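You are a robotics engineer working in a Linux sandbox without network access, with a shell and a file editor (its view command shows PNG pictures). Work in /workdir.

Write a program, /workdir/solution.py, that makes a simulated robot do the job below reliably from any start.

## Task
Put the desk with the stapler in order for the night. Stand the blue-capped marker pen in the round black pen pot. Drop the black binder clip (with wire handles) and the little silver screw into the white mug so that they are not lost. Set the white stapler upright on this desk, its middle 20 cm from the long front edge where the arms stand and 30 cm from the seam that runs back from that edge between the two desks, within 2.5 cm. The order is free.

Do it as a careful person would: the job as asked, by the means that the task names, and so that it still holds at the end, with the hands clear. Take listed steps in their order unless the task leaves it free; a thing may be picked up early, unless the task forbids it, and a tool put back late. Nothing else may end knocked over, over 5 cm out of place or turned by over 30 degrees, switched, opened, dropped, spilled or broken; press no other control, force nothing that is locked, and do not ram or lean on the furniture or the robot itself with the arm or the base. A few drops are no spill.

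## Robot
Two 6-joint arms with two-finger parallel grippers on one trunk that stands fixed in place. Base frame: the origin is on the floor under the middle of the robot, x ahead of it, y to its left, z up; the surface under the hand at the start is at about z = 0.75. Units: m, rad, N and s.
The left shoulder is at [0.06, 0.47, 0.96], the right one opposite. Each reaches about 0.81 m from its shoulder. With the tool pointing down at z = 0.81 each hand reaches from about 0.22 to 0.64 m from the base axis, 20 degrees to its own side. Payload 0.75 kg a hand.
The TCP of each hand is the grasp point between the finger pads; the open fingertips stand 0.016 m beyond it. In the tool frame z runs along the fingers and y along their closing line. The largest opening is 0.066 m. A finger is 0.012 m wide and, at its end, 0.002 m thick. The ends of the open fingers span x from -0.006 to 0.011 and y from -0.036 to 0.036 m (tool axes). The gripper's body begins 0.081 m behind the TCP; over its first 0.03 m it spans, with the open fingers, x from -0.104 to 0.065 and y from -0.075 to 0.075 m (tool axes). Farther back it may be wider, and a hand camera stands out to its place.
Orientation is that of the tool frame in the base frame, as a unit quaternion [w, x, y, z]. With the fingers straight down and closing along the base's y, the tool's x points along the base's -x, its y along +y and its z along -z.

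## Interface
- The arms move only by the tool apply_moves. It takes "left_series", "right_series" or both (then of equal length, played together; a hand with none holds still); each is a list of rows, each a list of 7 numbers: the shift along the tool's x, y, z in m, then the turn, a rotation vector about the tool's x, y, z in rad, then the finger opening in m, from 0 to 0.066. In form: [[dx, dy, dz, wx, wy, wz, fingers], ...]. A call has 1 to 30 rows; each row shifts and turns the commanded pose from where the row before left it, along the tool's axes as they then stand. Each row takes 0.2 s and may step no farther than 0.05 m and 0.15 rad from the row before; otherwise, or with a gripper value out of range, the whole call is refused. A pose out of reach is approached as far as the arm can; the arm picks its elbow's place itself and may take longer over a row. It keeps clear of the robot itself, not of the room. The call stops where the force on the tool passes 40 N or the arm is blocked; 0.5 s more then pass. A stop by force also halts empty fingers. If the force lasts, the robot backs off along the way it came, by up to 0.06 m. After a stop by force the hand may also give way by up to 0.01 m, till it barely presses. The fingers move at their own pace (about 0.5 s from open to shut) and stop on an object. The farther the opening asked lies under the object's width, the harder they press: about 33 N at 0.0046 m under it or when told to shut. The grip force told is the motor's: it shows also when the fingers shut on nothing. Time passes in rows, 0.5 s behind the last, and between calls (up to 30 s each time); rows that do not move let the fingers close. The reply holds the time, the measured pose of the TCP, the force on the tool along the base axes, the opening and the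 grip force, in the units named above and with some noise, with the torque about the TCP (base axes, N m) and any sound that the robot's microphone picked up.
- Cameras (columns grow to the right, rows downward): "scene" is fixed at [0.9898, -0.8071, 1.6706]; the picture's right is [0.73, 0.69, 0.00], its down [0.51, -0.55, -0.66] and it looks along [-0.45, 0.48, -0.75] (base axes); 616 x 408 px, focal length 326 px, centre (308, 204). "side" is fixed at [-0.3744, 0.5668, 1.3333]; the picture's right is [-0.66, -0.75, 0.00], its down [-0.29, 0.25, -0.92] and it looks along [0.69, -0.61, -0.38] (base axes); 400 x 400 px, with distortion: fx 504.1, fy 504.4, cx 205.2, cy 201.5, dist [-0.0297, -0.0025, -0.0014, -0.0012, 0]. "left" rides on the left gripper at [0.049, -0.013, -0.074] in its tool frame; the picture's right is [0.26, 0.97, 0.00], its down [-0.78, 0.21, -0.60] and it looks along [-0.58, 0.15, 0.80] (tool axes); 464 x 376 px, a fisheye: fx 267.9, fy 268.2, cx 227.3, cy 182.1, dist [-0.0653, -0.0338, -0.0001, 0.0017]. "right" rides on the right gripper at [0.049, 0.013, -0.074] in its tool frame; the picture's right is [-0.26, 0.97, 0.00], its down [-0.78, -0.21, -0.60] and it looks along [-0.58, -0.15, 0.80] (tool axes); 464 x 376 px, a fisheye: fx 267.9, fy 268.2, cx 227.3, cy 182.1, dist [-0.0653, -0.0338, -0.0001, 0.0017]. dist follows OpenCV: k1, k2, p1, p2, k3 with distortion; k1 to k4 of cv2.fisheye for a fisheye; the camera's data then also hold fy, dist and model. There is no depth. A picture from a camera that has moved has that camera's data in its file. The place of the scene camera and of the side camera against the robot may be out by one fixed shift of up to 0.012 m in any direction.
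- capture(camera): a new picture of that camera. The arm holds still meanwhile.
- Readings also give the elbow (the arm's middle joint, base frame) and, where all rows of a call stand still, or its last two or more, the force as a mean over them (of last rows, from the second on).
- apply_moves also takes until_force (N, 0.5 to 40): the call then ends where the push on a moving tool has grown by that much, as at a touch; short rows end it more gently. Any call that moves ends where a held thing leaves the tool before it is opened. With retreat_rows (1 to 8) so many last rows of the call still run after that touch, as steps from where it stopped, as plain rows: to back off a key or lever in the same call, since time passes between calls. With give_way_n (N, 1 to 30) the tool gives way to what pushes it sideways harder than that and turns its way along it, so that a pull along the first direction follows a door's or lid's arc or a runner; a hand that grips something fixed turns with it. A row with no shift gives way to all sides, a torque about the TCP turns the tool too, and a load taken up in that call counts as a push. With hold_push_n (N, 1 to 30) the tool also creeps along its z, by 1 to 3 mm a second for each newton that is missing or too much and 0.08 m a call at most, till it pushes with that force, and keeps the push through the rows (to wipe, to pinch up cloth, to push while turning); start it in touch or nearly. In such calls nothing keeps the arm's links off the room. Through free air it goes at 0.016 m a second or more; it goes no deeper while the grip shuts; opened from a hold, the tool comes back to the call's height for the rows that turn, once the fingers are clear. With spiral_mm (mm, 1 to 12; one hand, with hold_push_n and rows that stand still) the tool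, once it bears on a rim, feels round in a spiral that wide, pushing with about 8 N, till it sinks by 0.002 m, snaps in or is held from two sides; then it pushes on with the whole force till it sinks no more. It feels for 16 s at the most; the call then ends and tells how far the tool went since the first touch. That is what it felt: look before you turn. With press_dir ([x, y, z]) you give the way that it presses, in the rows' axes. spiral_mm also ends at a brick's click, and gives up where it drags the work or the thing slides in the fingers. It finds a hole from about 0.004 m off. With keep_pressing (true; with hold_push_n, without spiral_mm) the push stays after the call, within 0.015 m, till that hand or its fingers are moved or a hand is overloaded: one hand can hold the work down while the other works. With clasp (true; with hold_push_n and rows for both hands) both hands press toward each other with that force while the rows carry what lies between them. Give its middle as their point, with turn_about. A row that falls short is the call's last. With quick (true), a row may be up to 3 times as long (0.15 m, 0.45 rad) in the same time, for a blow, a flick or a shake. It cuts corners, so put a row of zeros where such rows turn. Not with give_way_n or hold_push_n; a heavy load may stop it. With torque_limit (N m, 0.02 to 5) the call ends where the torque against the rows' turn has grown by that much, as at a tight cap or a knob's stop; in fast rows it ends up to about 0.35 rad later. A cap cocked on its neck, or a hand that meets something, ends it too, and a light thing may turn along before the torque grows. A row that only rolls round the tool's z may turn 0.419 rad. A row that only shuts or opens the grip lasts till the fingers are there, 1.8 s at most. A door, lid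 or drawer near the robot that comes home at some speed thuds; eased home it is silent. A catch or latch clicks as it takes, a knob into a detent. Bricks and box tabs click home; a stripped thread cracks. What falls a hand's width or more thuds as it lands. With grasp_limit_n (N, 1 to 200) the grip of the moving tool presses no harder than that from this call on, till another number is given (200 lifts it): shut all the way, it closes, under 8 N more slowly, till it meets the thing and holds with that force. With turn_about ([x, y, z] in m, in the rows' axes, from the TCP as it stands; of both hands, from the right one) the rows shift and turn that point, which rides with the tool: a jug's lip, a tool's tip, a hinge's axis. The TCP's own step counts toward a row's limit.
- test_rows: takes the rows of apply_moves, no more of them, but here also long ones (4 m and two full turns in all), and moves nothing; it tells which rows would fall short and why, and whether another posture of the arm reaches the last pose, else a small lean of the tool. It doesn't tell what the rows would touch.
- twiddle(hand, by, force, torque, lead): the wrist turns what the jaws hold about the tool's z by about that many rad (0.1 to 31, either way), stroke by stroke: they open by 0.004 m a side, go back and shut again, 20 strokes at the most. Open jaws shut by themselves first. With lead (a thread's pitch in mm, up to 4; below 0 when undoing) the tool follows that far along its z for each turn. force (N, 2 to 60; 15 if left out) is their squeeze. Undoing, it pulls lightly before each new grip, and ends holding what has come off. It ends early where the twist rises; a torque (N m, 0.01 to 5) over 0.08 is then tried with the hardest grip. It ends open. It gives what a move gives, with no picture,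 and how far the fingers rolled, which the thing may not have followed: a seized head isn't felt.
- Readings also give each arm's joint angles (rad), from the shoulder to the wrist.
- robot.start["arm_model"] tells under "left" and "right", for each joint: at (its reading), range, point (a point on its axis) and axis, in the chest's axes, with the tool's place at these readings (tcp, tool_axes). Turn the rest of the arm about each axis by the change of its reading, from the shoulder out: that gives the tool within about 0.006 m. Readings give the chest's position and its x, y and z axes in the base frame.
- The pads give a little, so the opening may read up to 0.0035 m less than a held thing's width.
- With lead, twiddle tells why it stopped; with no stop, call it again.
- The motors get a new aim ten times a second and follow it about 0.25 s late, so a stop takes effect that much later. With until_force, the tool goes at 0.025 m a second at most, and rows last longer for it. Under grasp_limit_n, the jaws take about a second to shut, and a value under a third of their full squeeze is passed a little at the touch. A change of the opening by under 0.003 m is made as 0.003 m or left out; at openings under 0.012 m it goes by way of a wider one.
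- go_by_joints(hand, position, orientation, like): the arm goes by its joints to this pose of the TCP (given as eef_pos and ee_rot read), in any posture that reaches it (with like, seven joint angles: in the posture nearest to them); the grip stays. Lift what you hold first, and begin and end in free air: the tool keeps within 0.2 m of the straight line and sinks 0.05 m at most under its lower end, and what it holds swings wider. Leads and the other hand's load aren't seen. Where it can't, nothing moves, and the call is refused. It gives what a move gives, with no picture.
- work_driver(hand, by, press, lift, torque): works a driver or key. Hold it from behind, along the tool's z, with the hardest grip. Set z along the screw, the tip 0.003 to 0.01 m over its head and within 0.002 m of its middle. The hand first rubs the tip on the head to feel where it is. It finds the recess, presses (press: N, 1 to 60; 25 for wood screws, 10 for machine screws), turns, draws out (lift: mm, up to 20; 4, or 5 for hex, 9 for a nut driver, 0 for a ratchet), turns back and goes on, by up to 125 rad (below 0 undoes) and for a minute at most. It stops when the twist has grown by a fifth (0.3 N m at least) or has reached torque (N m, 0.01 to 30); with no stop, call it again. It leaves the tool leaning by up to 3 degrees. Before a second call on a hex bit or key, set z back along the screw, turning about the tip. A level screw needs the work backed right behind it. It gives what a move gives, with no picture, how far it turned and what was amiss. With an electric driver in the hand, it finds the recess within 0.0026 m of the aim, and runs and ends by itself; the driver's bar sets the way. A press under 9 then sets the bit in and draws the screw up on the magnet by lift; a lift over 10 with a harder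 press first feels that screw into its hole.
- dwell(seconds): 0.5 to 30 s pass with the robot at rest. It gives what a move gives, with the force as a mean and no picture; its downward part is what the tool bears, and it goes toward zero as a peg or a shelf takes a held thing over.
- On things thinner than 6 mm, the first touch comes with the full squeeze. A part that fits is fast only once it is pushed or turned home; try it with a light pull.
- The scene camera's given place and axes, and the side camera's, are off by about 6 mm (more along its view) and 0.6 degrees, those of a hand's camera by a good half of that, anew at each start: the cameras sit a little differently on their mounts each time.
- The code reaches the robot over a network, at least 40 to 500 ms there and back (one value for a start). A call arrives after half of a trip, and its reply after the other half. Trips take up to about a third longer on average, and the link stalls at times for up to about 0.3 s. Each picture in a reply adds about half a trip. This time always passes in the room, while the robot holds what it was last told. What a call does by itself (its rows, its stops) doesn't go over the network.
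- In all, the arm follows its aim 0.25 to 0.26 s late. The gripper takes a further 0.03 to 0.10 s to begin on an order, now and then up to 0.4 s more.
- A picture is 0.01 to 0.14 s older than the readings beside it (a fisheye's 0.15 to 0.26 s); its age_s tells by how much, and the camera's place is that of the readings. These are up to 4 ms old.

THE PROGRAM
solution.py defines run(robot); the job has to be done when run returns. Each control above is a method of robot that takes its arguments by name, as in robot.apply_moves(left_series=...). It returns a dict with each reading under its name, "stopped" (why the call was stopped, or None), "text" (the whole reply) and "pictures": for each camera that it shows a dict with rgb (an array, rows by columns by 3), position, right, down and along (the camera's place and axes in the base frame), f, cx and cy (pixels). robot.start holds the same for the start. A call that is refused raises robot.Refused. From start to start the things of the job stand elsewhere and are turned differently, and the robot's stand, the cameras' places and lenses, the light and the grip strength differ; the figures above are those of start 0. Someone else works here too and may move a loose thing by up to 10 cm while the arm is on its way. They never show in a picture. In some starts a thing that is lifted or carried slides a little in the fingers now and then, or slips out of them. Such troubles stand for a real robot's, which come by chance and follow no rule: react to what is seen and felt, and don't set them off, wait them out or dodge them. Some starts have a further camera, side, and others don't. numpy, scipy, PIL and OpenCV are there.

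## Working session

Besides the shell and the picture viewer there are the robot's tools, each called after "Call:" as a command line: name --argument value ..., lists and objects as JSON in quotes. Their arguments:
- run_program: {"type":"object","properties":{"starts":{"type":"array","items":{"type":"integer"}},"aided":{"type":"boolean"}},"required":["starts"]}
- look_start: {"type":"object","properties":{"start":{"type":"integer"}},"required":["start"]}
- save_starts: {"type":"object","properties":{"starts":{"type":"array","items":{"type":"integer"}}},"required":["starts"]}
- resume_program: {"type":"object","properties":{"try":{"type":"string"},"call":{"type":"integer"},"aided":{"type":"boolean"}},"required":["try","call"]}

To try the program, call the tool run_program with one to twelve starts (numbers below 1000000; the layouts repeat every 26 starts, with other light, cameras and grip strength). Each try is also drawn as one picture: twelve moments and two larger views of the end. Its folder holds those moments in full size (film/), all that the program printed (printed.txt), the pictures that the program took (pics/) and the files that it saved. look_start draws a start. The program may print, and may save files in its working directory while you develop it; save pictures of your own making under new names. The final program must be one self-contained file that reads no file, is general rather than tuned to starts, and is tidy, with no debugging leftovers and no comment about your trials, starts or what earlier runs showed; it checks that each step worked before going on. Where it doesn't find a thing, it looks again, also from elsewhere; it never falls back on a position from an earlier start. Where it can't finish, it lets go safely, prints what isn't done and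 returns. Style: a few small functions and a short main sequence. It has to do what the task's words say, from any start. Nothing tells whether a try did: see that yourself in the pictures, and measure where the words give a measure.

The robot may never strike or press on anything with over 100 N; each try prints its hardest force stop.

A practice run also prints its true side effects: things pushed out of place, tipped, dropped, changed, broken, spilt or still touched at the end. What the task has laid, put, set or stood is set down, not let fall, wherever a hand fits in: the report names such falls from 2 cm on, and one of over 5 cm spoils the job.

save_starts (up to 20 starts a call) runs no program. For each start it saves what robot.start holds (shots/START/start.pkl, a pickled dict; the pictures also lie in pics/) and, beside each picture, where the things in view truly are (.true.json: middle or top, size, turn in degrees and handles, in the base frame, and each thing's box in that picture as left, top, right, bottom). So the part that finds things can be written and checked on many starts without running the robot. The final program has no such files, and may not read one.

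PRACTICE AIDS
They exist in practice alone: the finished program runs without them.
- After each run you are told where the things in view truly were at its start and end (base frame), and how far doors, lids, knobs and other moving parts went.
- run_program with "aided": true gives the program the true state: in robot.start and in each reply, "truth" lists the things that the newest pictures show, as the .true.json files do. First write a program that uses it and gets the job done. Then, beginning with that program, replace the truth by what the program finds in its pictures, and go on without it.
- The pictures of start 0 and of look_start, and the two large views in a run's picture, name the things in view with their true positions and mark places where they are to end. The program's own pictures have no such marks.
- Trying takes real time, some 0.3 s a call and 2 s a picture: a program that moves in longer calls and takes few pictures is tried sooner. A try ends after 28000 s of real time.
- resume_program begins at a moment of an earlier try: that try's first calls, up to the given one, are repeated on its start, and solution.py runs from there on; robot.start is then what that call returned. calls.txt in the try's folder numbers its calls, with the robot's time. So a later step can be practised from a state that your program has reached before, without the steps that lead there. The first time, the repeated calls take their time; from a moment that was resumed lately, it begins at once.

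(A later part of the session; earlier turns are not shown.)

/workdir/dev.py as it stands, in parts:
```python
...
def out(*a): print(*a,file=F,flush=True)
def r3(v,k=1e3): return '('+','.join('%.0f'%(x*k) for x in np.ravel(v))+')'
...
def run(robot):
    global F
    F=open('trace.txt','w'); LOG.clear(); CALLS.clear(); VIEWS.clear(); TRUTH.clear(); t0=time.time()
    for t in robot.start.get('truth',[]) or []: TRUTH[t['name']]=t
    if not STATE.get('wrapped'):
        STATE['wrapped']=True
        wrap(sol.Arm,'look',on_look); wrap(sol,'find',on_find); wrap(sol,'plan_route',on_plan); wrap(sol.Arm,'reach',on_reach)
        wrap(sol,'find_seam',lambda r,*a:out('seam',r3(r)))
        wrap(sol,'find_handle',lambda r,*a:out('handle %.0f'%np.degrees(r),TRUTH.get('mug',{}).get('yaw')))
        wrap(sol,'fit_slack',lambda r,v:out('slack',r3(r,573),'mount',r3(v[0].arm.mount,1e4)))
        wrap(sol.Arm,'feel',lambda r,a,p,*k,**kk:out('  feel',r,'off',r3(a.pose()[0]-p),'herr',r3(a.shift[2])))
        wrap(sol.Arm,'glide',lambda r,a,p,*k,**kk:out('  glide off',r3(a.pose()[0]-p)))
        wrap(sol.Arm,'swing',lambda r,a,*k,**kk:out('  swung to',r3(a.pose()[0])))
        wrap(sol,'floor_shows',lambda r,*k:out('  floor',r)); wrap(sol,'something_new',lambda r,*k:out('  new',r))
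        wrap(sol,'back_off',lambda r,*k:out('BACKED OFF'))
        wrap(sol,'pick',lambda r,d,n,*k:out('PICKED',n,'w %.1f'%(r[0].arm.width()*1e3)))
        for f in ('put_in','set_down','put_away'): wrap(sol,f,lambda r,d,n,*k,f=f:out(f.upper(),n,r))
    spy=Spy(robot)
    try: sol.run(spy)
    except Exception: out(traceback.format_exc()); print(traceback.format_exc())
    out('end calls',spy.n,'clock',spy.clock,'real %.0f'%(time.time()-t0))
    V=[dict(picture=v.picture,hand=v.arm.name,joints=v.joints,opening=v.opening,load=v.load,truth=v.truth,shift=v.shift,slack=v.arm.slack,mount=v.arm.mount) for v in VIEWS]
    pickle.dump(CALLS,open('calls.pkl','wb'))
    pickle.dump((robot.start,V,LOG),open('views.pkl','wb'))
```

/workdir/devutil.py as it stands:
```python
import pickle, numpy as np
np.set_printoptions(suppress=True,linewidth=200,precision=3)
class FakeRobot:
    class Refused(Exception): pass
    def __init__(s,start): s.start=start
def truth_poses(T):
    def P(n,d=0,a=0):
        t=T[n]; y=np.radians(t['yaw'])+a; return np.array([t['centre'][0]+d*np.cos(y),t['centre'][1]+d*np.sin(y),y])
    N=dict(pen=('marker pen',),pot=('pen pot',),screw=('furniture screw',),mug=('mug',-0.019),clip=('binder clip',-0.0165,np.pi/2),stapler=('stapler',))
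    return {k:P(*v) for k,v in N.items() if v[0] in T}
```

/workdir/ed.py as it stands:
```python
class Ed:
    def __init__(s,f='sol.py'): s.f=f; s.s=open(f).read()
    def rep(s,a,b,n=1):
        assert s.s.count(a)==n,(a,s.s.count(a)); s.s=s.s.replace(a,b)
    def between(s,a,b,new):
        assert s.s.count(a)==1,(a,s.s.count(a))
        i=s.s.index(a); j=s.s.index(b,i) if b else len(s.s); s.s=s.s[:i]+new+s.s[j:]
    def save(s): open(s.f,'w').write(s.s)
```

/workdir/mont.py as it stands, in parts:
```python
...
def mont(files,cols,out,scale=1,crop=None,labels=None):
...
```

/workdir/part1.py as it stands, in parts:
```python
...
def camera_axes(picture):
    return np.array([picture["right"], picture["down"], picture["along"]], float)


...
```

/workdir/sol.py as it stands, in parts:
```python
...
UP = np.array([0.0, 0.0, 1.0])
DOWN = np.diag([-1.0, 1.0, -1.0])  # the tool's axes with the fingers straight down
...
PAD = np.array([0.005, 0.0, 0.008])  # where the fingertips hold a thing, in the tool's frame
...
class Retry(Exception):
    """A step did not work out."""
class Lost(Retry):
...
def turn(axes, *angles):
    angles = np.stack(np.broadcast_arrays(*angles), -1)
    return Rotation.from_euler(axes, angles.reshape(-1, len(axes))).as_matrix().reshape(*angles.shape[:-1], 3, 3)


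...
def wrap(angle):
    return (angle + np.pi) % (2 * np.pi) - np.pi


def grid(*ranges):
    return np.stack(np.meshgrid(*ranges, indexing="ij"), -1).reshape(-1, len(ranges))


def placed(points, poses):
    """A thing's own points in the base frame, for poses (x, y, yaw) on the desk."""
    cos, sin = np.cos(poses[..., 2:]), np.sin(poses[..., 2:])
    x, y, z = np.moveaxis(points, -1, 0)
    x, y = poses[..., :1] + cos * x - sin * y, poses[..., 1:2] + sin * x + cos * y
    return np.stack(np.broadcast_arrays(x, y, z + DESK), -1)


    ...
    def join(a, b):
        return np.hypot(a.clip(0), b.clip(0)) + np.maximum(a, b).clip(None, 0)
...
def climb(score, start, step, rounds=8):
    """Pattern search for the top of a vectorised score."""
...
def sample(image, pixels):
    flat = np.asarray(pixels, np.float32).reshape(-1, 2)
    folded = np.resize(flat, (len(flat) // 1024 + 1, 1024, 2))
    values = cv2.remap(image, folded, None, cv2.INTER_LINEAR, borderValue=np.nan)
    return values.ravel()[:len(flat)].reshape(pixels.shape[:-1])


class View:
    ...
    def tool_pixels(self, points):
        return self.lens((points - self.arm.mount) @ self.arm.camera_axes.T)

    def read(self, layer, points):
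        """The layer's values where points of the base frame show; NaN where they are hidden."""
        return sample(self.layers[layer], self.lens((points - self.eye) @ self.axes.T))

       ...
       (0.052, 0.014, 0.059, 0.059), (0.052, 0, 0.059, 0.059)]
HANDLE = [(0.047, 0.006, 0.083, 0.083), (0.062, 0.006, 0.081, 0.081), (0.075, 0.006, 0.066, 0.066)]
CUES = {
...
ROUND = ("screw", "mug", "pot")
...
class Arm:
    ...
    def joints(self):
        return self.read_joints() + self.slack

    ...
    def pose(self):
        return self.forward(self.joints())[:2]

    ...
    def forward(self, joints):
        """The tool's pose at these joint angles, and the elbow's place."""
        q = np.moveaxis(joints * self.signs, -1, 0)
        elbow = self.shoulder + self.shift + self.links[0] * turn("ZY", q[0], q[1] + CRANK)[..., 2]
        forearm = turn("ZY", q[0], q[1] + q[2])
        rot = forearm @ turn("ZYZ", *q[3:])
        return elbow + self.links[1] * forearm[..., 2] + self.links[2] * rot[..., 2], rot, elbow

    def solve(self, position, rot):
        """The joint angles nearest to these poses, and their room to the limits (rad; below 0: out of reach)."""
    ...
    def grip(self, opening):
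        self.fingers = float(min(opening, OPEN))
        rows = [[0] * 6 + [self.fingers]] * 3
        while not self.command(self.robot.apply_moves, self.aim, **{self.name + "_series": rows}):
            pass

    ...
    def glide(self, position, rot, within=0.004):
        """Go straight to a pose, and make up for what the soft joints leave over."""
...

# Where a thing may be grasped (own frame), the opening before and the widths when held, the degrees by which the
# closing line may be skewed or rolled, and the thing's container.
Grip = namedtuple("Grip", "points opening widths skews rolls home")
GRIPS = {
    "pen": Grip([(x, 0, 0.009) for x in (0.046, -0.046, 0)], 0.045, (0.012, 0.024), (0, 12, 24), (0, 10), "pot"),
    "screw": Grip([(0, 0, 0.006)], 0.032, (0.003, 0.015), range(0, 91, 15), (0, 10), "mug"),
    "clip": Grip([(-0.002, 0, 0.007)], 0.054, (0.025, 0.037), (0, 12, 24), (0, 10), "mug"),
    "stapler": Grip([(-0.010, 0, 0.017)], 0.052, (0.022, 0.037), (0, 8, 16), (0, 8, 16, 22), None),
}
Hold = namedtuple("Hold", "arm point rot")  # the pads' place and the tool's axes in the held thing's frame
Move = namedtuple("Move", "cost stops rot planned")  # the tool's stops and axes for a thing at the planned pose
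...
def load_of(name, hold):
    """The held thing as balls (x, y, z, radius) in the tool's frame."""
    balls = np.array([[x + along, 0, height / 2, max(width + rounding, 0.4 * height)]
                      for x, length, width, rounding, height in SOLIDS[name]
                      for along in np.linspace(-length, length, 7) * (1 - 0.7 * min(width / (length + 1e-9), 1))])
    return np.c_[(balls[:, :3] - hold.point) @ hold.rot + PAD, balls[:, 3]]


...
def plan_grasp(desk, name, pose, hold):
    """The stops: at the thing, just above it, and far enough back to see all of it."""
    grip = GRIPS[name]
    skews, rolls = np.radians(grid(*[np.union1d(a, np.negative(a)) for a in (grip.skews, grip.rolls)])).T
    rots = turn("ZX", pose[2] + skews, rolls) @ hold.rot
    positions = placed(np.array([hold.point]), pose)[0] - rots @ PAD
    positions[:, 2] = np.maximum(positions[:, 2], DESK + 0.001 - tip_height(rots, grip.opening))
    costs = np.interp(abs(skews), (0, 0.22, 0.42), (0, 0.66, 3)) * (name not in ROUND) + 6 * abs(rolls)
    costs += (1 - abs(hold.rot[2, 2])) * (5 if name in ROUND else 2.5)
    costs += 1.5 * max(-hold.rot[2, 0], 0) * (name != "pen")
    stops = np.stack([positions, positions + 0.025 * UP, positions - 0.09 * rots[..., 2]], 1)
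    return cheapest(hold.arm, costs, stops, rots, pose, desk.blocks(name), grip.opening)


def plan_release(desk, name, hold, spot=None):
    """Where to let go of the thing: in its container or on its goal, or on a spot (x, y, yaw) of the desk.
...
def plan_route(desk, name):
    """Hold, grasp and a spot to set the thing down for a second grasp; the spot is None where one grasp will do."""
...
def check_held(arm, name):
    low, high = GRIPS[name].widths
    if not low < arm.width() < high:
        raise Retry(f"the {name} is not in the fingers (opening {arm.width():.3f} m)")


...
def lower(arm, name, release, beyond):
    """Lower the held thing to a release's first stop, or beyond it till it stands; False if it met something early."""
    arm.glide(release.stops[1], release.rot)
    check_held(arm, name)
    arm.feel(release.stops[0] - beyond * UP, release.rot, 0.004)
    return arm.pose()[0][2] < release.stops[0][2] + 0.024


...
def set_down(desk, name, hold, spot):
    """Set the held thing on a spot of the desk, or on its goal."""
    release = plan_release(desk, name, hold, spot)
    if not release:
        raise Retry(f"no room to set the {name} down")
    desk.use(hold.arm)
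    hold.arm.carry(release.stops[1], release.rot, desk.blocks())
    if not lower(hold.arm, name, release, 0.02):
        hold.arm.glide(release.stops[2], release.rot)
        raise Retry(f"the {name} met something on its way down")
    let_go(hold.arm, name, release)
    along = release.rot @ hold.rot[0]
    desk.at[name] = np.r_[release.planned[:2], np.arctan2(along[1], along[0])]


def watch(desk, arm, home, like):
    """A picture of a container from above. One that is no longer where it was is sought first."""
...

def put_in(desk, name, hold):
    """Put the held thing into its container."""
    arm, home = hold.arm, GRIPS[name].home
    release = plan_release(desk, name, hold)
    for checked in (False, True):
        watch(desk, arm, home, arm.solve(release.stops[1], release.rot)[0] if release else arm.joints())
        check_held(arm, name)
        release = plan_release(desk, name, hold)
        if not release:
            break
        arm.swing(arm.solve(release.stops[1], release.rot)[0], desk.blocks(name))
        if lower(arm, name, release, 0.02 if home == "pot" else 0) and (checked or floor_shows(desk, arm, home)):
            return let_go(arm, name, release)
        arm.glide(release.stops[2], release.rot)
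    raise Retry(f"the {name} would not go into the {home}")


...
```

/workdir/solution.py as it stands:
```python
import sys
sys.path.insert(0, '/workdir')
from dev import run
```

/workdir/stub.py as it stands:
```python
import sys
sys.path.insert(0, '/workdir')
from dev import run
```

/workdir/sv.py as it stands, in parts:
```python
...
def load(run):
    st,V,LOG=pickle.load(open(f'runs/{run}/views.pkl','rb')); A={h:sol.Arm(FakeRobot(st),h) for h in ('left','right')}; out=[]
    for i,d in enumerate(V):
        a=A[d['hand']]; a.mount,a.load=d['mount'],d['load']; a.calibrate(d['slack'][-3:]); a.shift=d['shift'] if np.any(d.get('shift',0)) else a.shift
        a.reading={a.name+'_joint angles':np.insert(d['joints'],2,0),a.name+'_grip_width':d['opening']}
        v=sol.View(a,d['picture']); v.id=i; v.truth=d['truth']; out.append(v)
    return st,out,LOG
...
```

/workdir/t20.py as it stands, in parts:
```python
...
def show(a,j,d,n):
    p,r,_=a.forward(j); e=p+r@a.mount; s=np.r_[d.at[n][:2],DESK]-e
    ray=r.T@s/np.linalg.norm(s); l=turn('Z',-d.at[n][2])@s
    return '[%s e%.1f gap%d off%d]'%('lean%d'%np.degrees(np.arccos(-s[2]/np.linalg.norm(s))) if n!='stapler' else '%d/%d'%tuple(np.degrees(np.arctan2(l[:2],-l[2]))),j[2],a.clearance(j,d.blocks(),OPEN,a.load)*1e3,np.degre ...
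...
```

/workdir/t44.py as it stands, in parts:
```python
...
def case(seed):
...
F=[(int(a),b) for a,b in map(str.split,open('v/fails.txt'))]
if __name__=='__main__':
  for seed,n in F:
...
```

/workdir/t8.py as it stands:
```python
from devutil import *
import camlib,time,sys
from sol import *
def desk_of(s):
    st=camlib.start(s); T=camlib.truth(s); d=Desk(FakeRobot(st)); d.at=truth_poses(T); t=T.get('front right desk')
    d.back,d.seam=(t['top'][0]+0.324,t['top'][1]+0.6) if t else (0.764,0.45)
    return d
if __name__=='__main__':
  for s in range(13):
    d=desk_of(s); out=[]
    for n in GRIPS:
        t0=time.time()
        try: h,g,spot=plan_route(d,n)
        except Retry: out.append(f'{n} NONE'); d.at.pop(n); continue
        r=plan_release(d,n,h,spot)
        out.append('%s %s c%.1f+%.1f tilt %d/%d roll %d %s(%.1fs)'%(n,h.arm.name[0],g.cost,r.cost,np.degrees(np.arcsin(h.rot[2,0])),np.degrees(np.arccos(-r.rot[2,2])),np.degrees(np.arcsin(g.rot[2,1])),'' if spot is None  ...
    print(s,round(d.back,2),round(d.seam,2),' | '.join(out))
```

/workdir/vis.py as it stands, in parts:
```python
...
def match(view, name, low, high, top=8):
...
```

View /workdir/v/a.png

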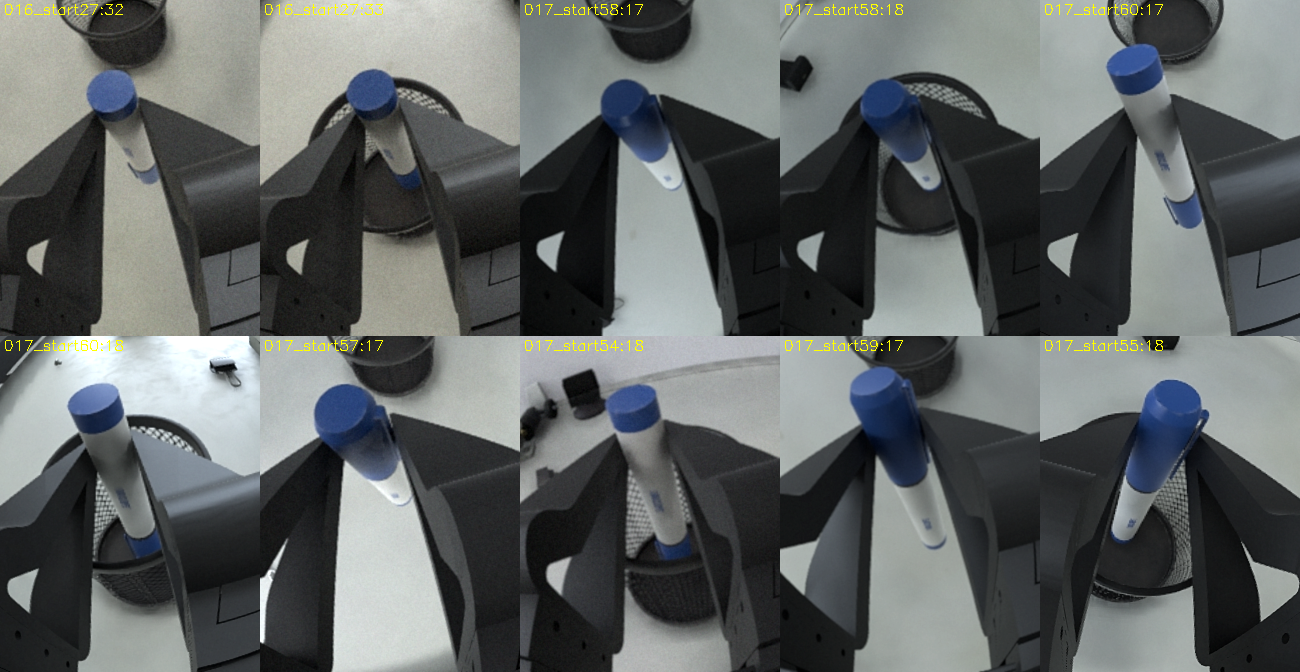

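```bash
cd /workdir && python - <<'E'
import re,os
for run in sorted(os.listdir('runs')):
    if run<'014': continue
    t=open(f'runs/{run}/trace.txt').read()
    for m in re.finditer(r'PLAN stapler \w+ cost \S+ point \S+ tilt (\S+) roll (\S+) \(\d+,\d+,(\d+)\)[^\n]*\n((?:(?!PLAN).)*?)PICKED stapler w (\S+)(.*?)  feel (\w+) off \(.*?,.*?,(.*?)\)',t,re.S):
        w=re.findall(r' w (\d+\.\d)',m[6]); g=re.findall(r'glide off (\S+)',m[4])
        print(run,'tilt',m[1],'roll',m[2],'z',m[3],'glide',g[-2],'w',m[5],w[0],w[-1],m[7],m[8])
E
python - <<'E'
import json,glob
T=json.load(open(sorted(glob.glob('/workdir/shots/1/pics/*left.true.json'))[0]))
for t in (T if isinstance(T,list) else T.get('things',T)):
    if 'stap' in t['name']: print({k:v for k,v in t.items() if k!='box'})
E
```

```text
014_start3 tilt -24 roll 0 z 776 glide (1,-0,3) w 31.1 31.1 30.8 True 22
014_start6 tilt 24 roll 0 z 772 glide (1,2,-2) w 31.0 31.0 31.0 True 17
014_start7 tilt 24 roll 0 z 772 glide (-0,1,2) w 30.8 30.8 30.8 True 21
014_start8 tilt 32 roll -0 z 771 glide (-3,-0,-3) w 31.0 31.0 31.0 True 18
015_start0 tilt 32 roll -8 z 771 glide (-1,-1,-0) w 31.2 31.2 31.0 True 18
015_start10 tilt 32 roll -0 z 771 glide (0,-1,2) w 31.0 31.0 31.0 True 26
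015_start11 tilt 24 roll 0 z 772 glide (-2,-0,2) w 31.1 31.1 30.9 True 23
015_start12 tilt 32 roll -0 z 771 glide (3,-1,1) w 31.3 31.3 31.3 True 43
015_start12 tilt 32 roll -0 z 771 glide (-1,-1,2) w 31.0 31.0 31.0 True 24
016_start11 tilt 16 roll -8 z 773 glide (-2,0,2) w 32.1 32.1 30.9 True 21
016_start27 tilt -32 roll 8 z 776 glide (-0,0,2) w 31.4 31.4 31.0 True 20
016_start28 tilt 32 roll -8 z 771 glide (-1,-0,0) w 32.0 32.0 30.8 True 19
016_start35 tilt 32 roll -16 z 771 glide (-1,-1,-1) w 31.0 31.0 31.0 True 19
016_start36 tilt 32 roll -0 z 771 glide (-0,-0,1) w 31.0 31.0 31.0 True 21
016_start38 tilt 32 roll -8 z 771 glide (-0,1,2) w 32.0 32.0 31.0 True 19
017_start52 tilt 32 roll -0 z 771 glide (0,1,3) w 30.8 30.8 30.8 True 22
017_start53 tilt -32 roll 8 z 776 glide (-1,-1,4) w 31.7 31.7 31.0 True 21
017_start54 tilt 32 roll -0 z 771 glide (1,1,3) w 31.2 31.2 31.2 True 24
017_start55 tilt 24 roll 0 z 772 glide (-0,0,1) w 31.0 31.0 31.0 True 21
017_start56 tilt 24 roll 0 z 772 glide (1,-0,2) w 31.0 30.8 30.8 True 26
017_start57 tilt 32 roll -0 z 771 glide (-0,0,2) w 30.7 30.7 30.7 True 23
017_start58 tilt 24 roll 0 z 772 glide (-0,2,-0) w 30.8 30.8 30.8 True 20
017_start59 tilt 24 roll 0 z 772 glide (0,1,-0) w 30.8 30.8 30.8 True 18
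017_start60 tilt 32 roll -0 z 771 glide (-2,-0,-6) w 31.8 31.8 31.1 True 14
017_start62 tilt 8 roll 0 z 774 glide (-1,0,-0) w 30.9 30.9 30.9 True 20
018_start63 tilt -24 roll 0 z 776 glide (0,-1,2) w 31.0 31.0 31.0 True 25
018_start64 tilt 40 roll 0 z 770 glide (-1,-0,-4) w 31.0 31.0 31.0 True 16
018_start79 tilt -32 roll 0 z 776 glide (-0,-1,2) w 30.8 30.8 30.8 True 22
018_start85 tilt 24 roll 0 z 772 glide (-1,1,4) w 31.1 28.6 28.1 True 45
018_start85 tilt 24 roll 0 z 772 glide (1,0,4) w 30.9 27.9 27.9 True 46
018_start85 tilt 40 roll 0 z 770 glide (0,-1,2) w 31.4 31.4 31.2 True 20
{'name': 'stapler', 'centre': [0.617, 0.092, 0.763], 'size': [0.117, 0.032, 0.026], 'yaw': -81.0, 'tilt': 0, 'foot_top_z': [0.75, 0.776]}
{'name': 'stapler arm', 'centre': [0.617, 0.091, 0.792], 'handles': [[0.623, 0.056, 0.8]], 'moves': 'turns', 'axis': [0.99, 0.16, 0.0], 'pivot': [0.609, 0.139, 0.77], 'now': 0.0, 'shut_open': [0.0, 7.0]}
{'name': 'staple magazine', 'centre': [0.616, 0.094, 0.771], 'moves': 'turns', 'axis': [0.99, 0.16, 0.0], 'pivot': [0.609, 0.139, 0.77], 'now': -0.0, 'shut_open': [0.0, 6.0]}
```

```bash
cd /workdir && cat > e7.py <<'E'
from ed import Ed
e=Ed()
e.between('# Where a thing may be grasped','Hold = namedtuple','''# Where a thing may be grasped (own frame), the opening before and the widths when held, the degrees by which the
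# closing line may be skewed (with their costs) or rolled, and the thing's container.
Grip = namedtuple("Grip", "points opening widths skews rolls home")
GRIPS = {
    "pen": Grip([(x, 0, 0.009) for x in (0.046, -0.046, 0)], 0.045, (0.012, 0.024), {0: 0, 12: 3}, (0, 10), "pot"),
    "screw": Grip([(0, 0, 0.006)], 0.032, (0.003, 0.015), dict.fromkeys(range(0, 91, 15), 0), (0, 10), "mug"),
    "clip": Grip([(-0.002, 0, 0.007)], 0.054, (0.025, 0.04), {0: 0, 12: 0.6, 24: 3}, (0, 10), "mug"),
    "stapler": Grip([(-0.010, 0, 0.013)], 0.052, (0.022, 0.037), {0: 0, 8: 0.4, 16: 2}, (0, 8, 16, 22), None),
}
''')
e.between('    skews, rolls = np.radians(grid(','    positions = placed(np.array([hold.point])','''    skews, rolls = grid(*[np.union1d(a, np.negative(a)) for a in (list(grip.skews), grip.rolls)]).T
    rots = turn("ZX", pose[2] + np.radians(skews), np.radians(rolls)) @ hold.rot
''')
e.rep('''    costs = np.interp(abs(skews), (0, 0.22, 0.42), (0, 0.66, 3)) * (name not in ROUND) + 6 * abs(rolls)
''','''    costs = np.array([grip.skews[abs(skew)] for skew in skews]) + 0.105 * abs(rolls)
''')
e.rep('''    if not lower(hold.arm, name, release, 0.02):
        hold.arm.glide(release.stops[2], release.rot)
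        raise Retry(f"the {name} met something on its way down")
''','''    lower(hold.arm, name, release, 0.02)
''')
e.rep('''def put_in(desk, name, hold):''','''def gauge_pen(view, hold):
    """How the pen really sits in the fingers, in which it may tip and slide, from where its blue ends show."""
    blue = np.tanh((view.blue - np.median(view.blue[view.clear]) - 0.3) / 0.15)
    circle = turn("X", np.arange(16) * np.pi / 8) @ UP

    def changed(slide, rise, tip):
        return Hold(hold.arm, hold.point + [slide, 0, rise], turn("Y", tip) @ hold.rot)

    def overlap(change):
        trial, drawn = changed(*change), np.zeros(blue.shape, np.uint8)
        for first, last, radius, is_blue in PEN_PARTS[::int(np.sign(hold.point[0]))]:
            rims = np.concatenate([radius * circle + [x, 0, 0.009] for x in (first, last)])
            pixels = view.tool_pixels((rims - trial.point) @ trial.rot + PAD)
            cv2.fillConvexPoly(drawn, cv2.convexHull(pixels.round().astype(np.int32)), is_blue)
        return np.sum(drawn * blue) - 100 * change[2] ** 2

    def overlaps(changes):
        return np.array([overlap(change) for change in changes])
    changes = grid(np.arange(-0.015, 0.016, 0.005), np.arange(-0.009, 0.01, 0.003), np.arange(-0.6, 0.61, 0.075))
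    return changed(*climb(overlaps, changes[overlaps(changes).argmax()], [0.003, 0.002, 0.05])[0])


def put_in(desk, name, hold):''')
e.rep('''HANDLE = [(0.047''','''PEN_PARTS = [(-0.067, -0.06, 0.0085, 1), (-0.06, 0.019, 0.0085, 0), (0.019, 0.067, 0.0095, 1)]  # from, to, radius, blue
HANDLE = [(0.047''')
e.rep('''        watch(desk, arm, home, arm.solve(release.stops[1], release.rot)[0] if release else arm.joints())
        check_held(arm, name)
        release = plan_release(desk, name, hold)
''','''        view = watch(desk, arm, home, arm.solve(release.stops[1], release.rot)[0] if release else arm.joints())
        check_held(arm, name)
        release = plan_release(desk, name, gauge_pen(view, hold) if name == "pen" else hold)
''')
e.save()
E
python e7.py; cat > t48.py <<'E'
import sys,re,os,pickle,sv,time
from devutil import *
from sol import *
E=[]
for run in sorted(os.listdir('runs')):
    if run<sys.argv[1] or not os.path.exists(f'runs/{run}/views.pkl'): continue
    st,V,LOG=sv.load(run); raw=pickle.load(open(f'runs/{run}/views.pkl','rb'))[1]; plan=None; out=[]
    for line in open(f'runs/{run}/trace.txt'):
        m=re.match(r'PLAN (\w+) (\w+).*point \((.*?)\) tilt (\S+) roll (\S+)',line)
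        if m: plan=m.groups()
        m=re.match(r'  look (\d+)',line)
        if m and plan and plan[0]=='pen':
            i=int(m[1]); d=raw[i]; T={t['name']:t for t in d['truth'] or []}
            if not len(d['load']) or 'marker pen' not in T: continue
            v=V[i]; v.arm.mount=d['mount']; p,rot,_=v.arm.forward(v.joints+v.arm.slack); c=rot.T@(np.array(T['marker pen']['centre'])-p)
            pt=np.array(eval(plan[2]))/1e3; e=d['load'][:,:3].mean(0)
            h=min((Hold(v.arm,pt,turn('ZY',f,np.radians(s*float(plan[3])))@DOWN) for f in (0,np.pi) for s in (1,-1)),key=lambda h:np.linalg.norm(load_of('pen',h)[:,:3].mean(0)-e))
            t0=time.time(); g=gauge_pen(v,h); dt=time.time()-t0
            cen=lambda h:(np.array([0,0,0.009])-h.point)@h.rot+PAD
            pitch=lambda h:np.degrees(np.arctan2(*(-np.sign(pt[0])*h.rot[0])[[0,2]]))
            E.append([*(cen(h)-c)[[0,2]],*(cen(g)-c)[[0,2]]])
            out.append('%d: tip %3.0f d%s err %s'%(i,pitch(g)-pitch(h),((g.point-h.point)[[0,2]]*1e3).round().astype(int),((cen(g)-c)[[0,2]]*1e3).round().astype(int)))
    if out: print(run,plan and '',' | '.join(out[:2]))
E=np.array(E)*1e3; print('before/after mean',E.mean(0),'sd',E.std(0),'max',abs(E).max(0),dt)
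E
export OMP_NUM_THREADS=1; python t48.py 015
```

```text
015_start0  17: tip   0 d[1 1] err [2 1] | 18: tip  -0 d[1 1] err [-1  1]
015_start10  73: tip   5 d[-1  1] err [ 3 -1] | 74: tip   4 d[-2  1] err [1 1]
015_start12  17: tip   0 d[0 6] err [3 4] | 18: tip  -1 d[1 7] err [5 6]
016_start11  17: tip   9 d[3 0] err [8 6] | 18: tip   9 d[3 0] err [5 8]
016_start27  32: tip  23 d[-11  10] err [15 14] | 33: tip  -1 d[-8  7] err [-4 -3]
016_start28  17: tip   0 d[1 1] err [ 0 -2] | 18: tip   1 d[1 2] err [0 1]
016_start35  17: tip  30 d[2 7] err [26 19] | 18: tip  21 d[0 4] err [16 15]
016_start36  17: tip  -0 d[-2  3] err [3 1] | 18: tip  -1 d[-2  2] err [3 3]
016_start38  17: tip   2 d[2 5] err [5 3] | 18: tip   0 d[3 5] err [3 4]
017_start52  32: tip   0 d[2 2] err [2 0] | 33: tip   1 d[3 1] err [0 1]
017_start53  32: tip  42 d[-12  10] err [30 34] | 33: tip   0 d[-4  2] err [-1 -2]
017_start54  17: tip  -2 d[0 3] err [-3  1] | 18: tip   4 d[0 0] err [ 0 -1]
017_start55  17: tip  -1 d[7 8] err [0 7] | 18: tip  -2 d[7 8] err [-3  7]
017_start56  32: tip  -2 d[6 8] err [0 8] | 33: tip  -2 d[6 8] err [ 0 10]
017_start57  17: tip  23 d[6 8] err [19 17] | 18: tip  22 d[4 8] err [19 17]
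017_start58  17: tip   8 d[ 3 -1] err [2 0] | 18: tip   6 d[3 0] err [2 2]
017_start59  17: tip  10 d[-3  1] err [6 7] | 18: tip   7 d[3 4] err [ 0 13]
017_start60  17: tip  -0 d[4 5] err [1 3] | 18: tip  -2 d[2 5] err [-3  4]
017_start62  17: tip   2 d[-3  7] err [1 4] | 18: tip   2 d[-1  6] err [1 4]
018_start63  17: tip  10 d[-1 -1] err [11  3] | 18: tip  10 d[ 0 -1] err [4 4]
018_start64  17: tip  28 d[ 0 -2] err [7 2] | 18: tip  29 d[ 0 -1] err [7 3]
018_start85  17: tip  24 d[3 8] err [17 15] | 18: tip   9 d[1 4] err [6 6]
before/after mean [ 0.22  -2.774  4.936  5.701] sd [3.167 3.909 7.634 6.92 ] max [ 8.666 14.427 29.963 33.593] 0.22109031677246094
```

```bash
cd /workdir && cat > t49.py <<'E'
import sys,re,os,pickle,sv,time,sol
from devutil import *
from sol import *
def collect():
    S=[]
    for run in sorted(os.listdir('runs')):
        if run<'014' or not os.path.exists(f'runs/{run}/views.pkl'): continue
        st,V,LOG=sv.load(run); raw=pickle.load(open(f'runs/{run}/views.pkl','rb'))[1]; plan=None
        for line in open(f'runs/{run}/trace.txt'):
            m=re.match(r'PLAN (\w+) (\w+).*point \((.*?)\) tilt (\S+) roll (\S+)',line)
            if m: plan=m.groups()
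            m=re.match(r'  look (\d+)',line)
            if m and plan and plan[0]=='pen':
                i=int(m[1]); d=raw[i]; T={t['name']:t for t in d['truth'] or []}
                if not len(d['load']) or 'marker pen' not in T: continue
                v=V[i]; p,rot,_=v.arm.forward(v.joints+v.arm.slack); t=T['marker pen']; c=rot.T@(np.array(t['centre'])-p)
                pt=np.array(eval(plan[2]))/1e3; e=d['load'][:,:3].mean(0)
                h=min((Hold(v.arm,pt,turn('ZY',f,np.radians(s*float(plan[3])))@DOWN) for f in (0,np.pi) for s in (1,-1)),key=lambda h:np.linalg.norm(load_of('pen',h)[:,:3].mean(0)-e))
                v.arm.robot=None; v.arm.reading={}; v.picture={k:v.picture[k] for k in ('rgb','f','fy','cx','cy','dist')}
                S.append(dict(id=f'{run}:{i}',v=v,h=h,c=c,t=t,rot=rot))
    pickle.dump(S,open('pens.pkl','wb'))
if __name__=='__main__':
    collect(); S=pickle.load(open('pens.pkl','rb')); print(len(S),S[0]['t'])
    from mont import mont
    ims=[];lab=[]
    for s in S:
        if s['id'] in sys.argv[1:]:
            v,h=s['v'],s['h']; u=v.tool_pixels(PAD).round().astype(int); x0,y0=u[0]-60,u[1]-45
            b=v.blue-np.median(v.blue[v.clear])
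            im=np.hstack([np.clip(v.picture['rgb'][...,::-1]*1.3,0,255)[y0:y0+150,x0:x0+120],np.repeat(np.clip(60+b*300,0,255)[y0:y0+150,x0:x0+120,None],3,2)]).astype(np.uint8)
            ims.append(cv2.resize(im,None,fx=2,fy=2)); lab.append(s['id'])
    mont(ims,3,'v/a.png',labels=lab)
E
python t49.py 016_start35:17 017_start57:17 017_start53:32 018_start85:17 016_start27:32 017_start55:17
```

```text
56 {'name': 'marker pen', 'centre': [0.337, -0.062, 0.869], 'size': [0.135, 0.02, 0.018], 'yaw': -27.0, 'tilt': 58, 'foot_top_z': [0.807, 0.932]}
```

View /workdir/v/a.png

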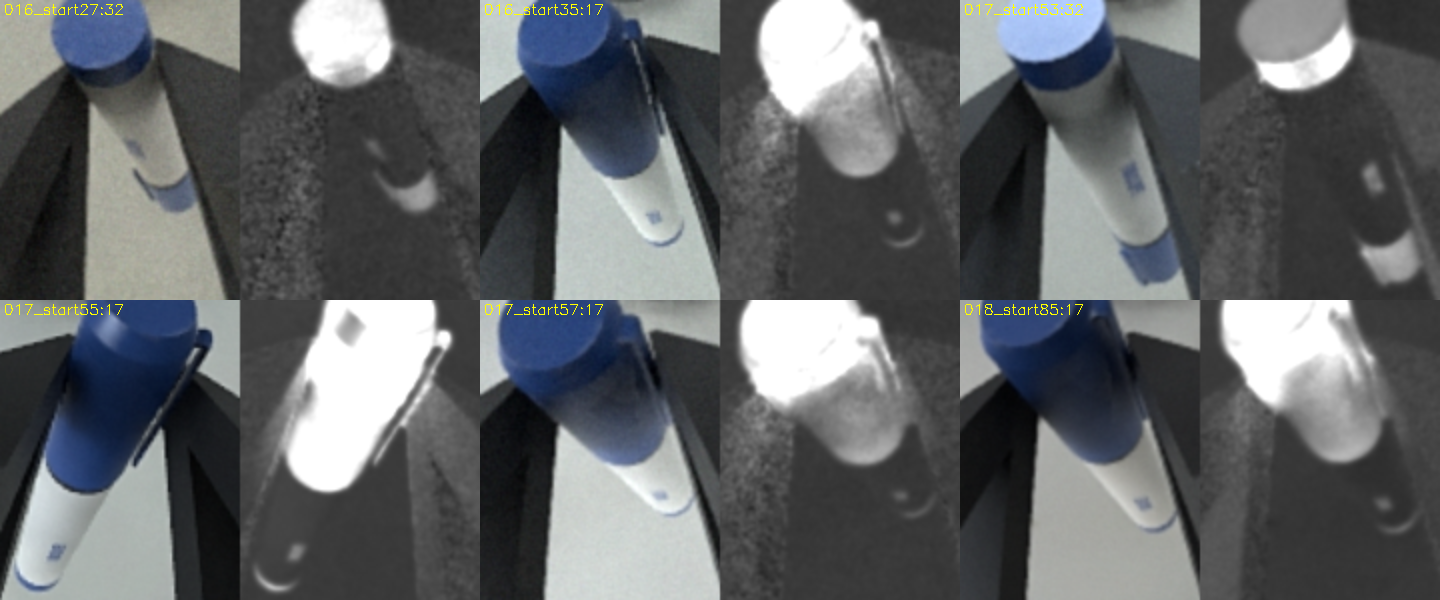

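```bash
cd /workdir && cat > e8.py <<'E'
from ed import Ed
e=Ed()
e.between('def gauge_pen','def put_in','''def gauge_pen(view, hold):
    """How the pen really sits in the fingers, in which it may slide and tip, from the edges of its blue parts."""
    end, (places, signs) = np.sign(hold.point[0]), np.transpose(BLUE_EDGES)
    arcs = np.where(places * end > 0.065, -0.0085, 0.0085)[:, None, None] * turn("X", np.linspace(-0.5, 0.5, 5))[..., 2]
    arcs += np.outer(places, [1, 0, 0])[:, None] + 0.009 * UP
    changes = grid(np.arange(-15, 16), [0], np.arange(-6, 10), np.arange(-20, 31)) * [0.001, 0, 0.001, end * 0.02]
    points, rots = hold.point + changes[:, :3], turn("Y", changes[:, 3]) @ hold.rot
    pixels = view.tool_pixels((arcs - points[:, None, None]) @ rots[:, None] + PAD)
    step = 3 * end * view.arm.camera_axes[:2, 0]
    edges = (sample(view.blue, pixels + step) - sample(view.blue, pixels - step)).mean(-1) * signs
    scores = np.nansum(edges / (abs(edges) + 0.1), 1) - changes ** 2 @ [1000, 0, 3000, 1]
    return Hold(hold.arm, points[scores.argmax()], rots[scores.argmax()])


''')
e.between('PEN_PARTS =','HANDLE = [','''BLUE_EDGES = [(-0.067, 1), (-0.06, -1), (0.019, 1), (0.067, -1)]  # where along the pen blue begins (1) and ends (-1)
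''')
e.save()
E
python e8.py; cat > t50.py <<'E'
import pickle,time,sys,types
from devutil import *
from sol import *
def variant(*pairs):
    s=open('sol.py').read()
    for a,b in pairs: assert a in s,a; s=s.replace(a,b)
    m=types.ModuleType('m'); exec(s,m.__dict__); return m
S=pickle.load(open('pens.pkl','rb'))
def bench(m,show=False):
    E=[]
    for s in S:
        v,h,t=s['v'],s['h'],s['t']; end=np.sign(h.point[0]); g=m.gauge_pen(v,h)
        y,k=np.radians([t['yaw'],t['tilt']]); cands=[s['rot'].T@np.array([np.cos(k)*np.cos(y),np.cos(k)*np.sin(y),sg*np.sin(k)]) for sg in (1,-1)]
        ax=max(cands,key=lambda a:abs(a@h.rot[0])); ax=ax*np.sign(ax@h.rot[0])
        pitch=lambda a:np.degrees(np.arctan2(*(-end*a)[[0,2]]))
        tip=lambda h:(np.array([-end*0.067,0,0.009])-h.point)@h.rot+PAD
        true=s['c']-end*0.067*ax; n=np.cross(ax,[0,1,0])*end
        E.append([pitch(h.rot[0])-pitch(ax),pitch(g.rot[0])-pitch(ax),(tip(h)-true)@n*1e3,(tip(g)-true)@n*1e3])
        if show and (abs(E[-1][1])>3.5 or abs(E[-1][0])>6): print(s['id'],end,'pitch %.0f'%pitch(ax),np.round(E[-1]),((g.point-h.point)*1e3).round())
    E=np.array(E); print('pitch plan/fit, tip plan/fit: mean',E.mean(0).round(1),'sd',E.std(0).round(1),'max',abs(E).max(0).round())
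if __name__=='__main__':
    t0=time.time(); bench(variant(),True); print((time.time()-t0)/len(S))
E
export OMP_NUM_THREADS=1; python t50.py
```

```text
016_start28:18 -1.0 pitch -83 [ 1.  4. -1.  8.] [1. 0. 2.]
017_start52:32 -1.0 pitch -47 [-19. -18. -24. -20.] [4. 0. 0.]
017_start53:32 -1.0 pitch -59 [ -7.  -6. -11.  -8.] [-2.  0.  1.]
017_start62:18 -1.0 pitch -61 [ 3.  5. -0.  9.] [0. 0. 5.]
018_start64:17 -1.0 pitch -38 [-20.  15. -37.  29.] [2. 0. 0.]
018_start64:18 -1.0 pitch -38 [-20.  15. -37.  29.] [2. 0. 0.]
pitch plan/fit, tip plan/fit: mean [-1.5  0.2 -3.6  2. ] sd [4.6 3.9 8.1 7. ] max [20. 18. 37. 29.]
0.049244582653045654
```

```bash
cd /workdir && cat > e9.py <<'E'
from ed import Ed
e=Ed()
e.between('def gauge_pen','def put_in','''def gauge_pen(view, hold):
    """How the pen really sits in the fingers, in which it may slide and tip, from the edges of its blue parts."""
    end, (places, signs) = np.sign(hold.point[0]), np.transpose(BLUE_EDGES)
    arcs = np.where(places * end > 0.065, -0.0085, 0.0085)[:, None, None] * turn("X", np.linspace(-0.5, 0.5, 5))[..., 2]
    arcs += np.outer(places, [1, 0, 0])[:, None] + 0.009 * UP
    changes = grid(np.arange(-15, 16), [0], np.arange(-6, 10), np.arange(-25, 26)) * [0.001, 0, 0.001, 0.02]
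    points, rots = hold.point + changes[:, :3], turn("Y", changes[:, 3]) @ hold.rot
    pixels = view.tool_pixels((arcs - points[:, None, None]) @ rots[:, None] + PAD)
    step = 3 * end * view.arm.camera_axes[:2, 0]
    edges = (sample(view.blue, pixels + step) - sample(view.blue, pixels - step)).mean(-1) * signs
    scores = np.nansum(edges / (abs(edges) + 0.1), 1) - changes ** 2 @ [1000, 0, 3000, 1]
    tip_shows = end * rots[:, 0, 0] > 0.6
    best = np.where(tip_shows, scores, -np.inf).argmax()
    return Hold(hold.arm, points[best], rots[best]) if tip_shows.any() else hold


''')
e.save()
E
python e9.py; export OMP_NUM_THREADS=1 OPENBLAS_NUM_THREADS=1; python t50.py; cat > t51.py <<'E'
from t44 import *
c=collections.Counter()
for seed in range(150):
    d=case(seed)
    try: h,g,spot=plan_route(d,'pen')
    except Retry: c['none']+=1; continue
    end=np.sign(h.point[0]); c['two' if spot is not None else round(np.degrees(np.arctan2(*(-end*h.rot[0])[[0,2]])))]+=1
print(sorted(c.items(),key=str))
E
python t51.py; python t8.py | grep -o 'clip.*' | cut -c1-120
```

```text
016_start28:18 -1.0 pitch -83 [ 1.  4. -1.  8.] [1. 0. 2.]
017_start52:32 -1.0 pitch -47 [-19. -18. -24. -20.] [4. 0. 0.]
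017_start53:32 -1.0 pitch -59 [ -7.  -6. -11.  -8.] [-2.  0.  1.]
017_start62:18 -1.0 pitch -61 [ 3.  5. -0.  9.] [0. 0. 5.]
018_start64:17 -1.0 pitch -38 [-20. -15. -37. -36.] [-7.  0. -6.]
018_start64:18 -1.0 pitch -38 [-20.  -5. -37. -14.] [-4.  0. -5.]
pitch plan/fit, tip plan/fit: mean [-1.5 -0.7 -3.6  0.1] sd [4.6 3.5 8.1 6.9] max [20. 18. 37. 36.]
0.04894636358533587
[('none', 5), (-42, 2), (-50, 16), (-58, 38), (-66, 52), (-74, 26), (-82, 8), (-90, 3)]
clip l c1.8+0.2 tilt 32/1 roll 0 (0.1s) | stapler l c2.7+0.0 tilt 24/23 roll 0 (0.0s)
clip l c0.1+0.1 tilt 0/0 roll 0 (0.2s) | stapler l c2.8+0.1 tilt -32/31 roll 8 (0.0s)
clip l c1.1+0.2 tilt 32/1 roll 0 (0.1s) | stapler l c2.1+0.1 tilt 32/31 roll -8 (0.0s)
clip l c0.6+0.1 tilt -8/8 roll 0 (0.1s) | stapler l c1.5+0.1 tilt 24/23 roll -8 (0.1s)
clip l c1.3+0.1 tilt 8/8 roll -9 (0.2s) | stapler l c1.8+0.1 tilt 24/23 roll -8 (0.1s)
clip l c0.1+0.1 tilt 8/8 roll 0 (0.2s) | stapler l c2.0+0.1 tilt 32/31 roll -8 (0.0s)
clip l c0.1+0.1 tilt 0/0 roll 0 (0.3s) | stapler l c1.3+0.1 tilt 24/23 roll 0 (0.1s)
clip l c0.1+0.1 tilt 0/0 roll 0 (0.2s) | stapler l c1.3+0.1 tilt 24/23 roll -8 (0.1s)
clip l c0.5+0.2 tilt 24/8 roll 0 (0.1s) | stapler l c2.9+0.1 tilt 32/31 roll 0 (0.0s)
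clip l c1.8+0.2 tilt 32/1 roll 0 (0.1s) | stapler l c3.6+0.1 tilt 32/31 roll -22 (0.0s)
clip l c1.1+0.2 tilt 24/8 roll 0 (0.1s) | stapler l c1.3+0.1 tilt 32/31 roll 0 (0.1s)
clip l c0.3+0.1 tilt -8/8 roll 0 (0.2s) | stapler l c2.0+0.0 tilt 24/23 roll 0 (0.1s)
clip l c0.1+0.1 tilt 0/0 roll 0 (0.2s) | stapler l c2.6+0.1 tilt 32/31 roll -8 (0.0s)
```

```bash
cd /workdir && cat > e10.py <<'E'
from ed import Ed
e=Ed()
e.between('    changes = grid(np.arange(-15, 16)','def put_in','''    changes = grid(np.arange(-15, 16), [0], np.arange(-6, 10), np.arange(-20, 31)) * [0.001, 0, 0.001, 0.02]
    points, rots = hold.point + changes[:, :3], turn("Y", end * changes[:, 3]) @ hold.rot
    pixels = view.tool_pixels((arcs - points[:, None, None]) @ rots[:, None] + PAD)
    step = 3 * end * view.arm.camera_axes[:2, 0]
    edges = (sample(view.blue, pixels + step) - sample(view.blue, pixels - step)).mean(-1) * signs
    best = np.argmax(np.nansum(edges / (abs(edges) + 0.1), 1) - changes ** 2 @ [1000, 0, 3000, 1])
    tip = min(changes[best, 3], np.arcsin(abs(hold.rot[0, 0])) - END_ON)
    return Hold(hold.arm, points[best], turn("Y", end * tip) @ hold.rot)


''')
e.rep('''HANDLE = [(0.047''','''END_ON = 0.62  # the angle from the fingers' line within which a held pen hides its own far end
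HANDLE = [(0.047''')
e.rep('0.105 * abs(rolls)','0.15 * abs(rolls)')
e.save()
E
python e10.py; export OMP_NUM_THREADS=1 OPENBLAS_NUM_THREADS=1; python t50.py; python t8.py | sed 's/ ([0-9.]*s)//g' | cut -c1-190
```

```text
016_start28:18 -1.0 pitch -83 [ 1.  4. -1.  8.] [1. 0. 2.]
017_start52:32 -1.0 pitch -47 [-19. -18. -24. -20.] [4. 0. 0.]
017_start53:32 -1.0 pitch -59 [ -7.  -6. -11.  -8.] [-2.  0.  1.]
017_start62:18 -1.0 pitch -61 [ 3.  5. -0.  9.] [0. 0. 5.]
018_start64:17 -1.0 pitch -38 [-20.   3. -37.   7.] [2. 0. 0.]
018_start64:18 -1.0 pitch -38 [-20.   3. -37.   7.] [2. 0. 0.]
pitch plan/fit, tip plan/fit: mean [-1.5 -0.2 -3.6  1.2] sd [4.6 2.8 8.1 4.7] max [20. 18. 37. 20.]
0.04875094549996512
0 0.71 0.4 pen r c0.3+1.8 tilt -24/65 roll 0 | screw l c0.1+0.0 tilt 0/0 roll 0 | clip l c1.8+0.2 tilt 32/1 roll 0 | stapler l c2.7+0.0 tilt 24/23 roll 0
1 0.76 0.45 pen l c1.2+2.3 tilt -32/57 roll 0 | screw l c0.1+0.1 tilt 0/0 roll 0 | clip l c0.1+0.1 tilt 0/0 roll 0 | stapler l c3.1+0.1 tilt -32/31 roll 8
2 0.81 0.45 pen r c0.6+2.8 tilt -8/81 roll 0 | screw l c0.1+0.1 tilt 0/0 roll 0 | clip l c1.1+0.2 tilt 32/1 roll 0 | stapler l c2.5+0.1 tilt 32/31 roll -8
3 0.76 0.5 pen l c0.4+1.9 tilt -24/65 roll 0 | screw l c0.1+0.1 tilt 0/0 roll 0 | clip l c0.6+0.1 tilt -8/8 roll 0 | stapler l c1.5+0.1 tilt 24/23 roll 0
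4 0.76 0.5 pen l c0.4+2.2 tilt -24/65 roll 0 | screw l c0.3+0.1 tilt 16/0 roll 0 | clip l c1.3+0.2 tilt 24/8 roll 0 | stapler l c1.9+0.1 tilt 32/31 roll 0
5 0.76 0.45 pen r c0.8+1.4 tilt -40/49 roll 0 | screw l c0.1+0.1 tilt 0/0 roll 0 | clip l c0.1+0.1 tilt 8/8 roll 0 | stapler l c2.1+0.1 tilt 32/31 roll 0
6 0.71 0.45 pen r c0.5+1.6 tilt -32/57 roll 0 | screw l c2.6+0.3 tilt 40/9 roll 0 | clip l c0.1+0.1 tilt 0/0 roll 0 | stapler l c1.3+0.1 tilt 24/23 roll 0
7 0.76 0.5 pen l c0.3+2.2 tilt -24/65 roll 0 | screw l c1.2+0.1 tilt -8/8 roll 0 | clip l c0.1+0.1 tilt 0/0 roll 0 | stapler l c1.3+0.1 tilt 24/23 roll 0
8 0.76 0.45 pen r c0.2+2.2 tilt -16/73 roll 0 | screw l c0.1+0.1 tilt 0/0 roll 0 | clip l c0.5+0.2 tilt 24/8 roll 0 | stapler l c2.9+0.1 tilt 32/31 roll 0
9 0.81 0.45 pen r c0.6+1.6 tilt -32/57 roll 0 | screw l c0.1+0.1 tilt 0/0 roll 0 | clip l c1.8+0.2 tilt 32/1 roll 0 | stapler l c4.6+0.1 tilt 32/31 roll -22
10 0.71 0.45 pen r c1.4+1.6 tilt -32/58 roll 0 | screw l c0.1+0.1 tilt 0/0 roll 0 | clip l c1.1+0.2 tilt 24/8 roll 0 | stapler l c1.3+0.1 tilt 32/31 roll 0
11 0.76 0.45 pen r c0.4+2.0 tilt -24/65 roll 0 | screw l c0.5+0.2 tilt 24/8 roll 0 | clip l c0.3+0.1 tilt -8/8 roll 0 | stapler l c2.0+0.0 tilt 24/23 roll 0
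12 0.76 0.45 pen l c2.7+2.4 tilt -24/65 roll -10 | screw l c0.1+0.1 tilt 0/0 roll 0 | clip l c0.1+0.1 tilt 0/0 roll 0 | stapler l c2.9+0.1 tilt 32/31 roll -8
```

```bash
cd /workdir && cp stub.py solution.py && python - <<'E'
from ed import Ed
e=Ed('dev.py')
e.rep("        wrap(sol,'back_off'","        wrap(sol,'gauge_pen',lambda r,v,h:out('  gauge',r3(r.point-h.point),'tip %.0f'%np.degrees(np.arcsin(abs(h.rot[0,0]))-np.arcsin(abs(r.rot[0,0])))))\n        wrap(sol,'back_off'")
e.rep("    except Exception: out(traceback.format_exc()); print(traceback.format_exc())","    except Exception: out(traceback.format_exc()); print(traceback.format_exc()[-300:])")
e.save()
E
awk 'length>120{print FILENAME":"FNR": "length}' sol.py
```

```text
(no output)
```

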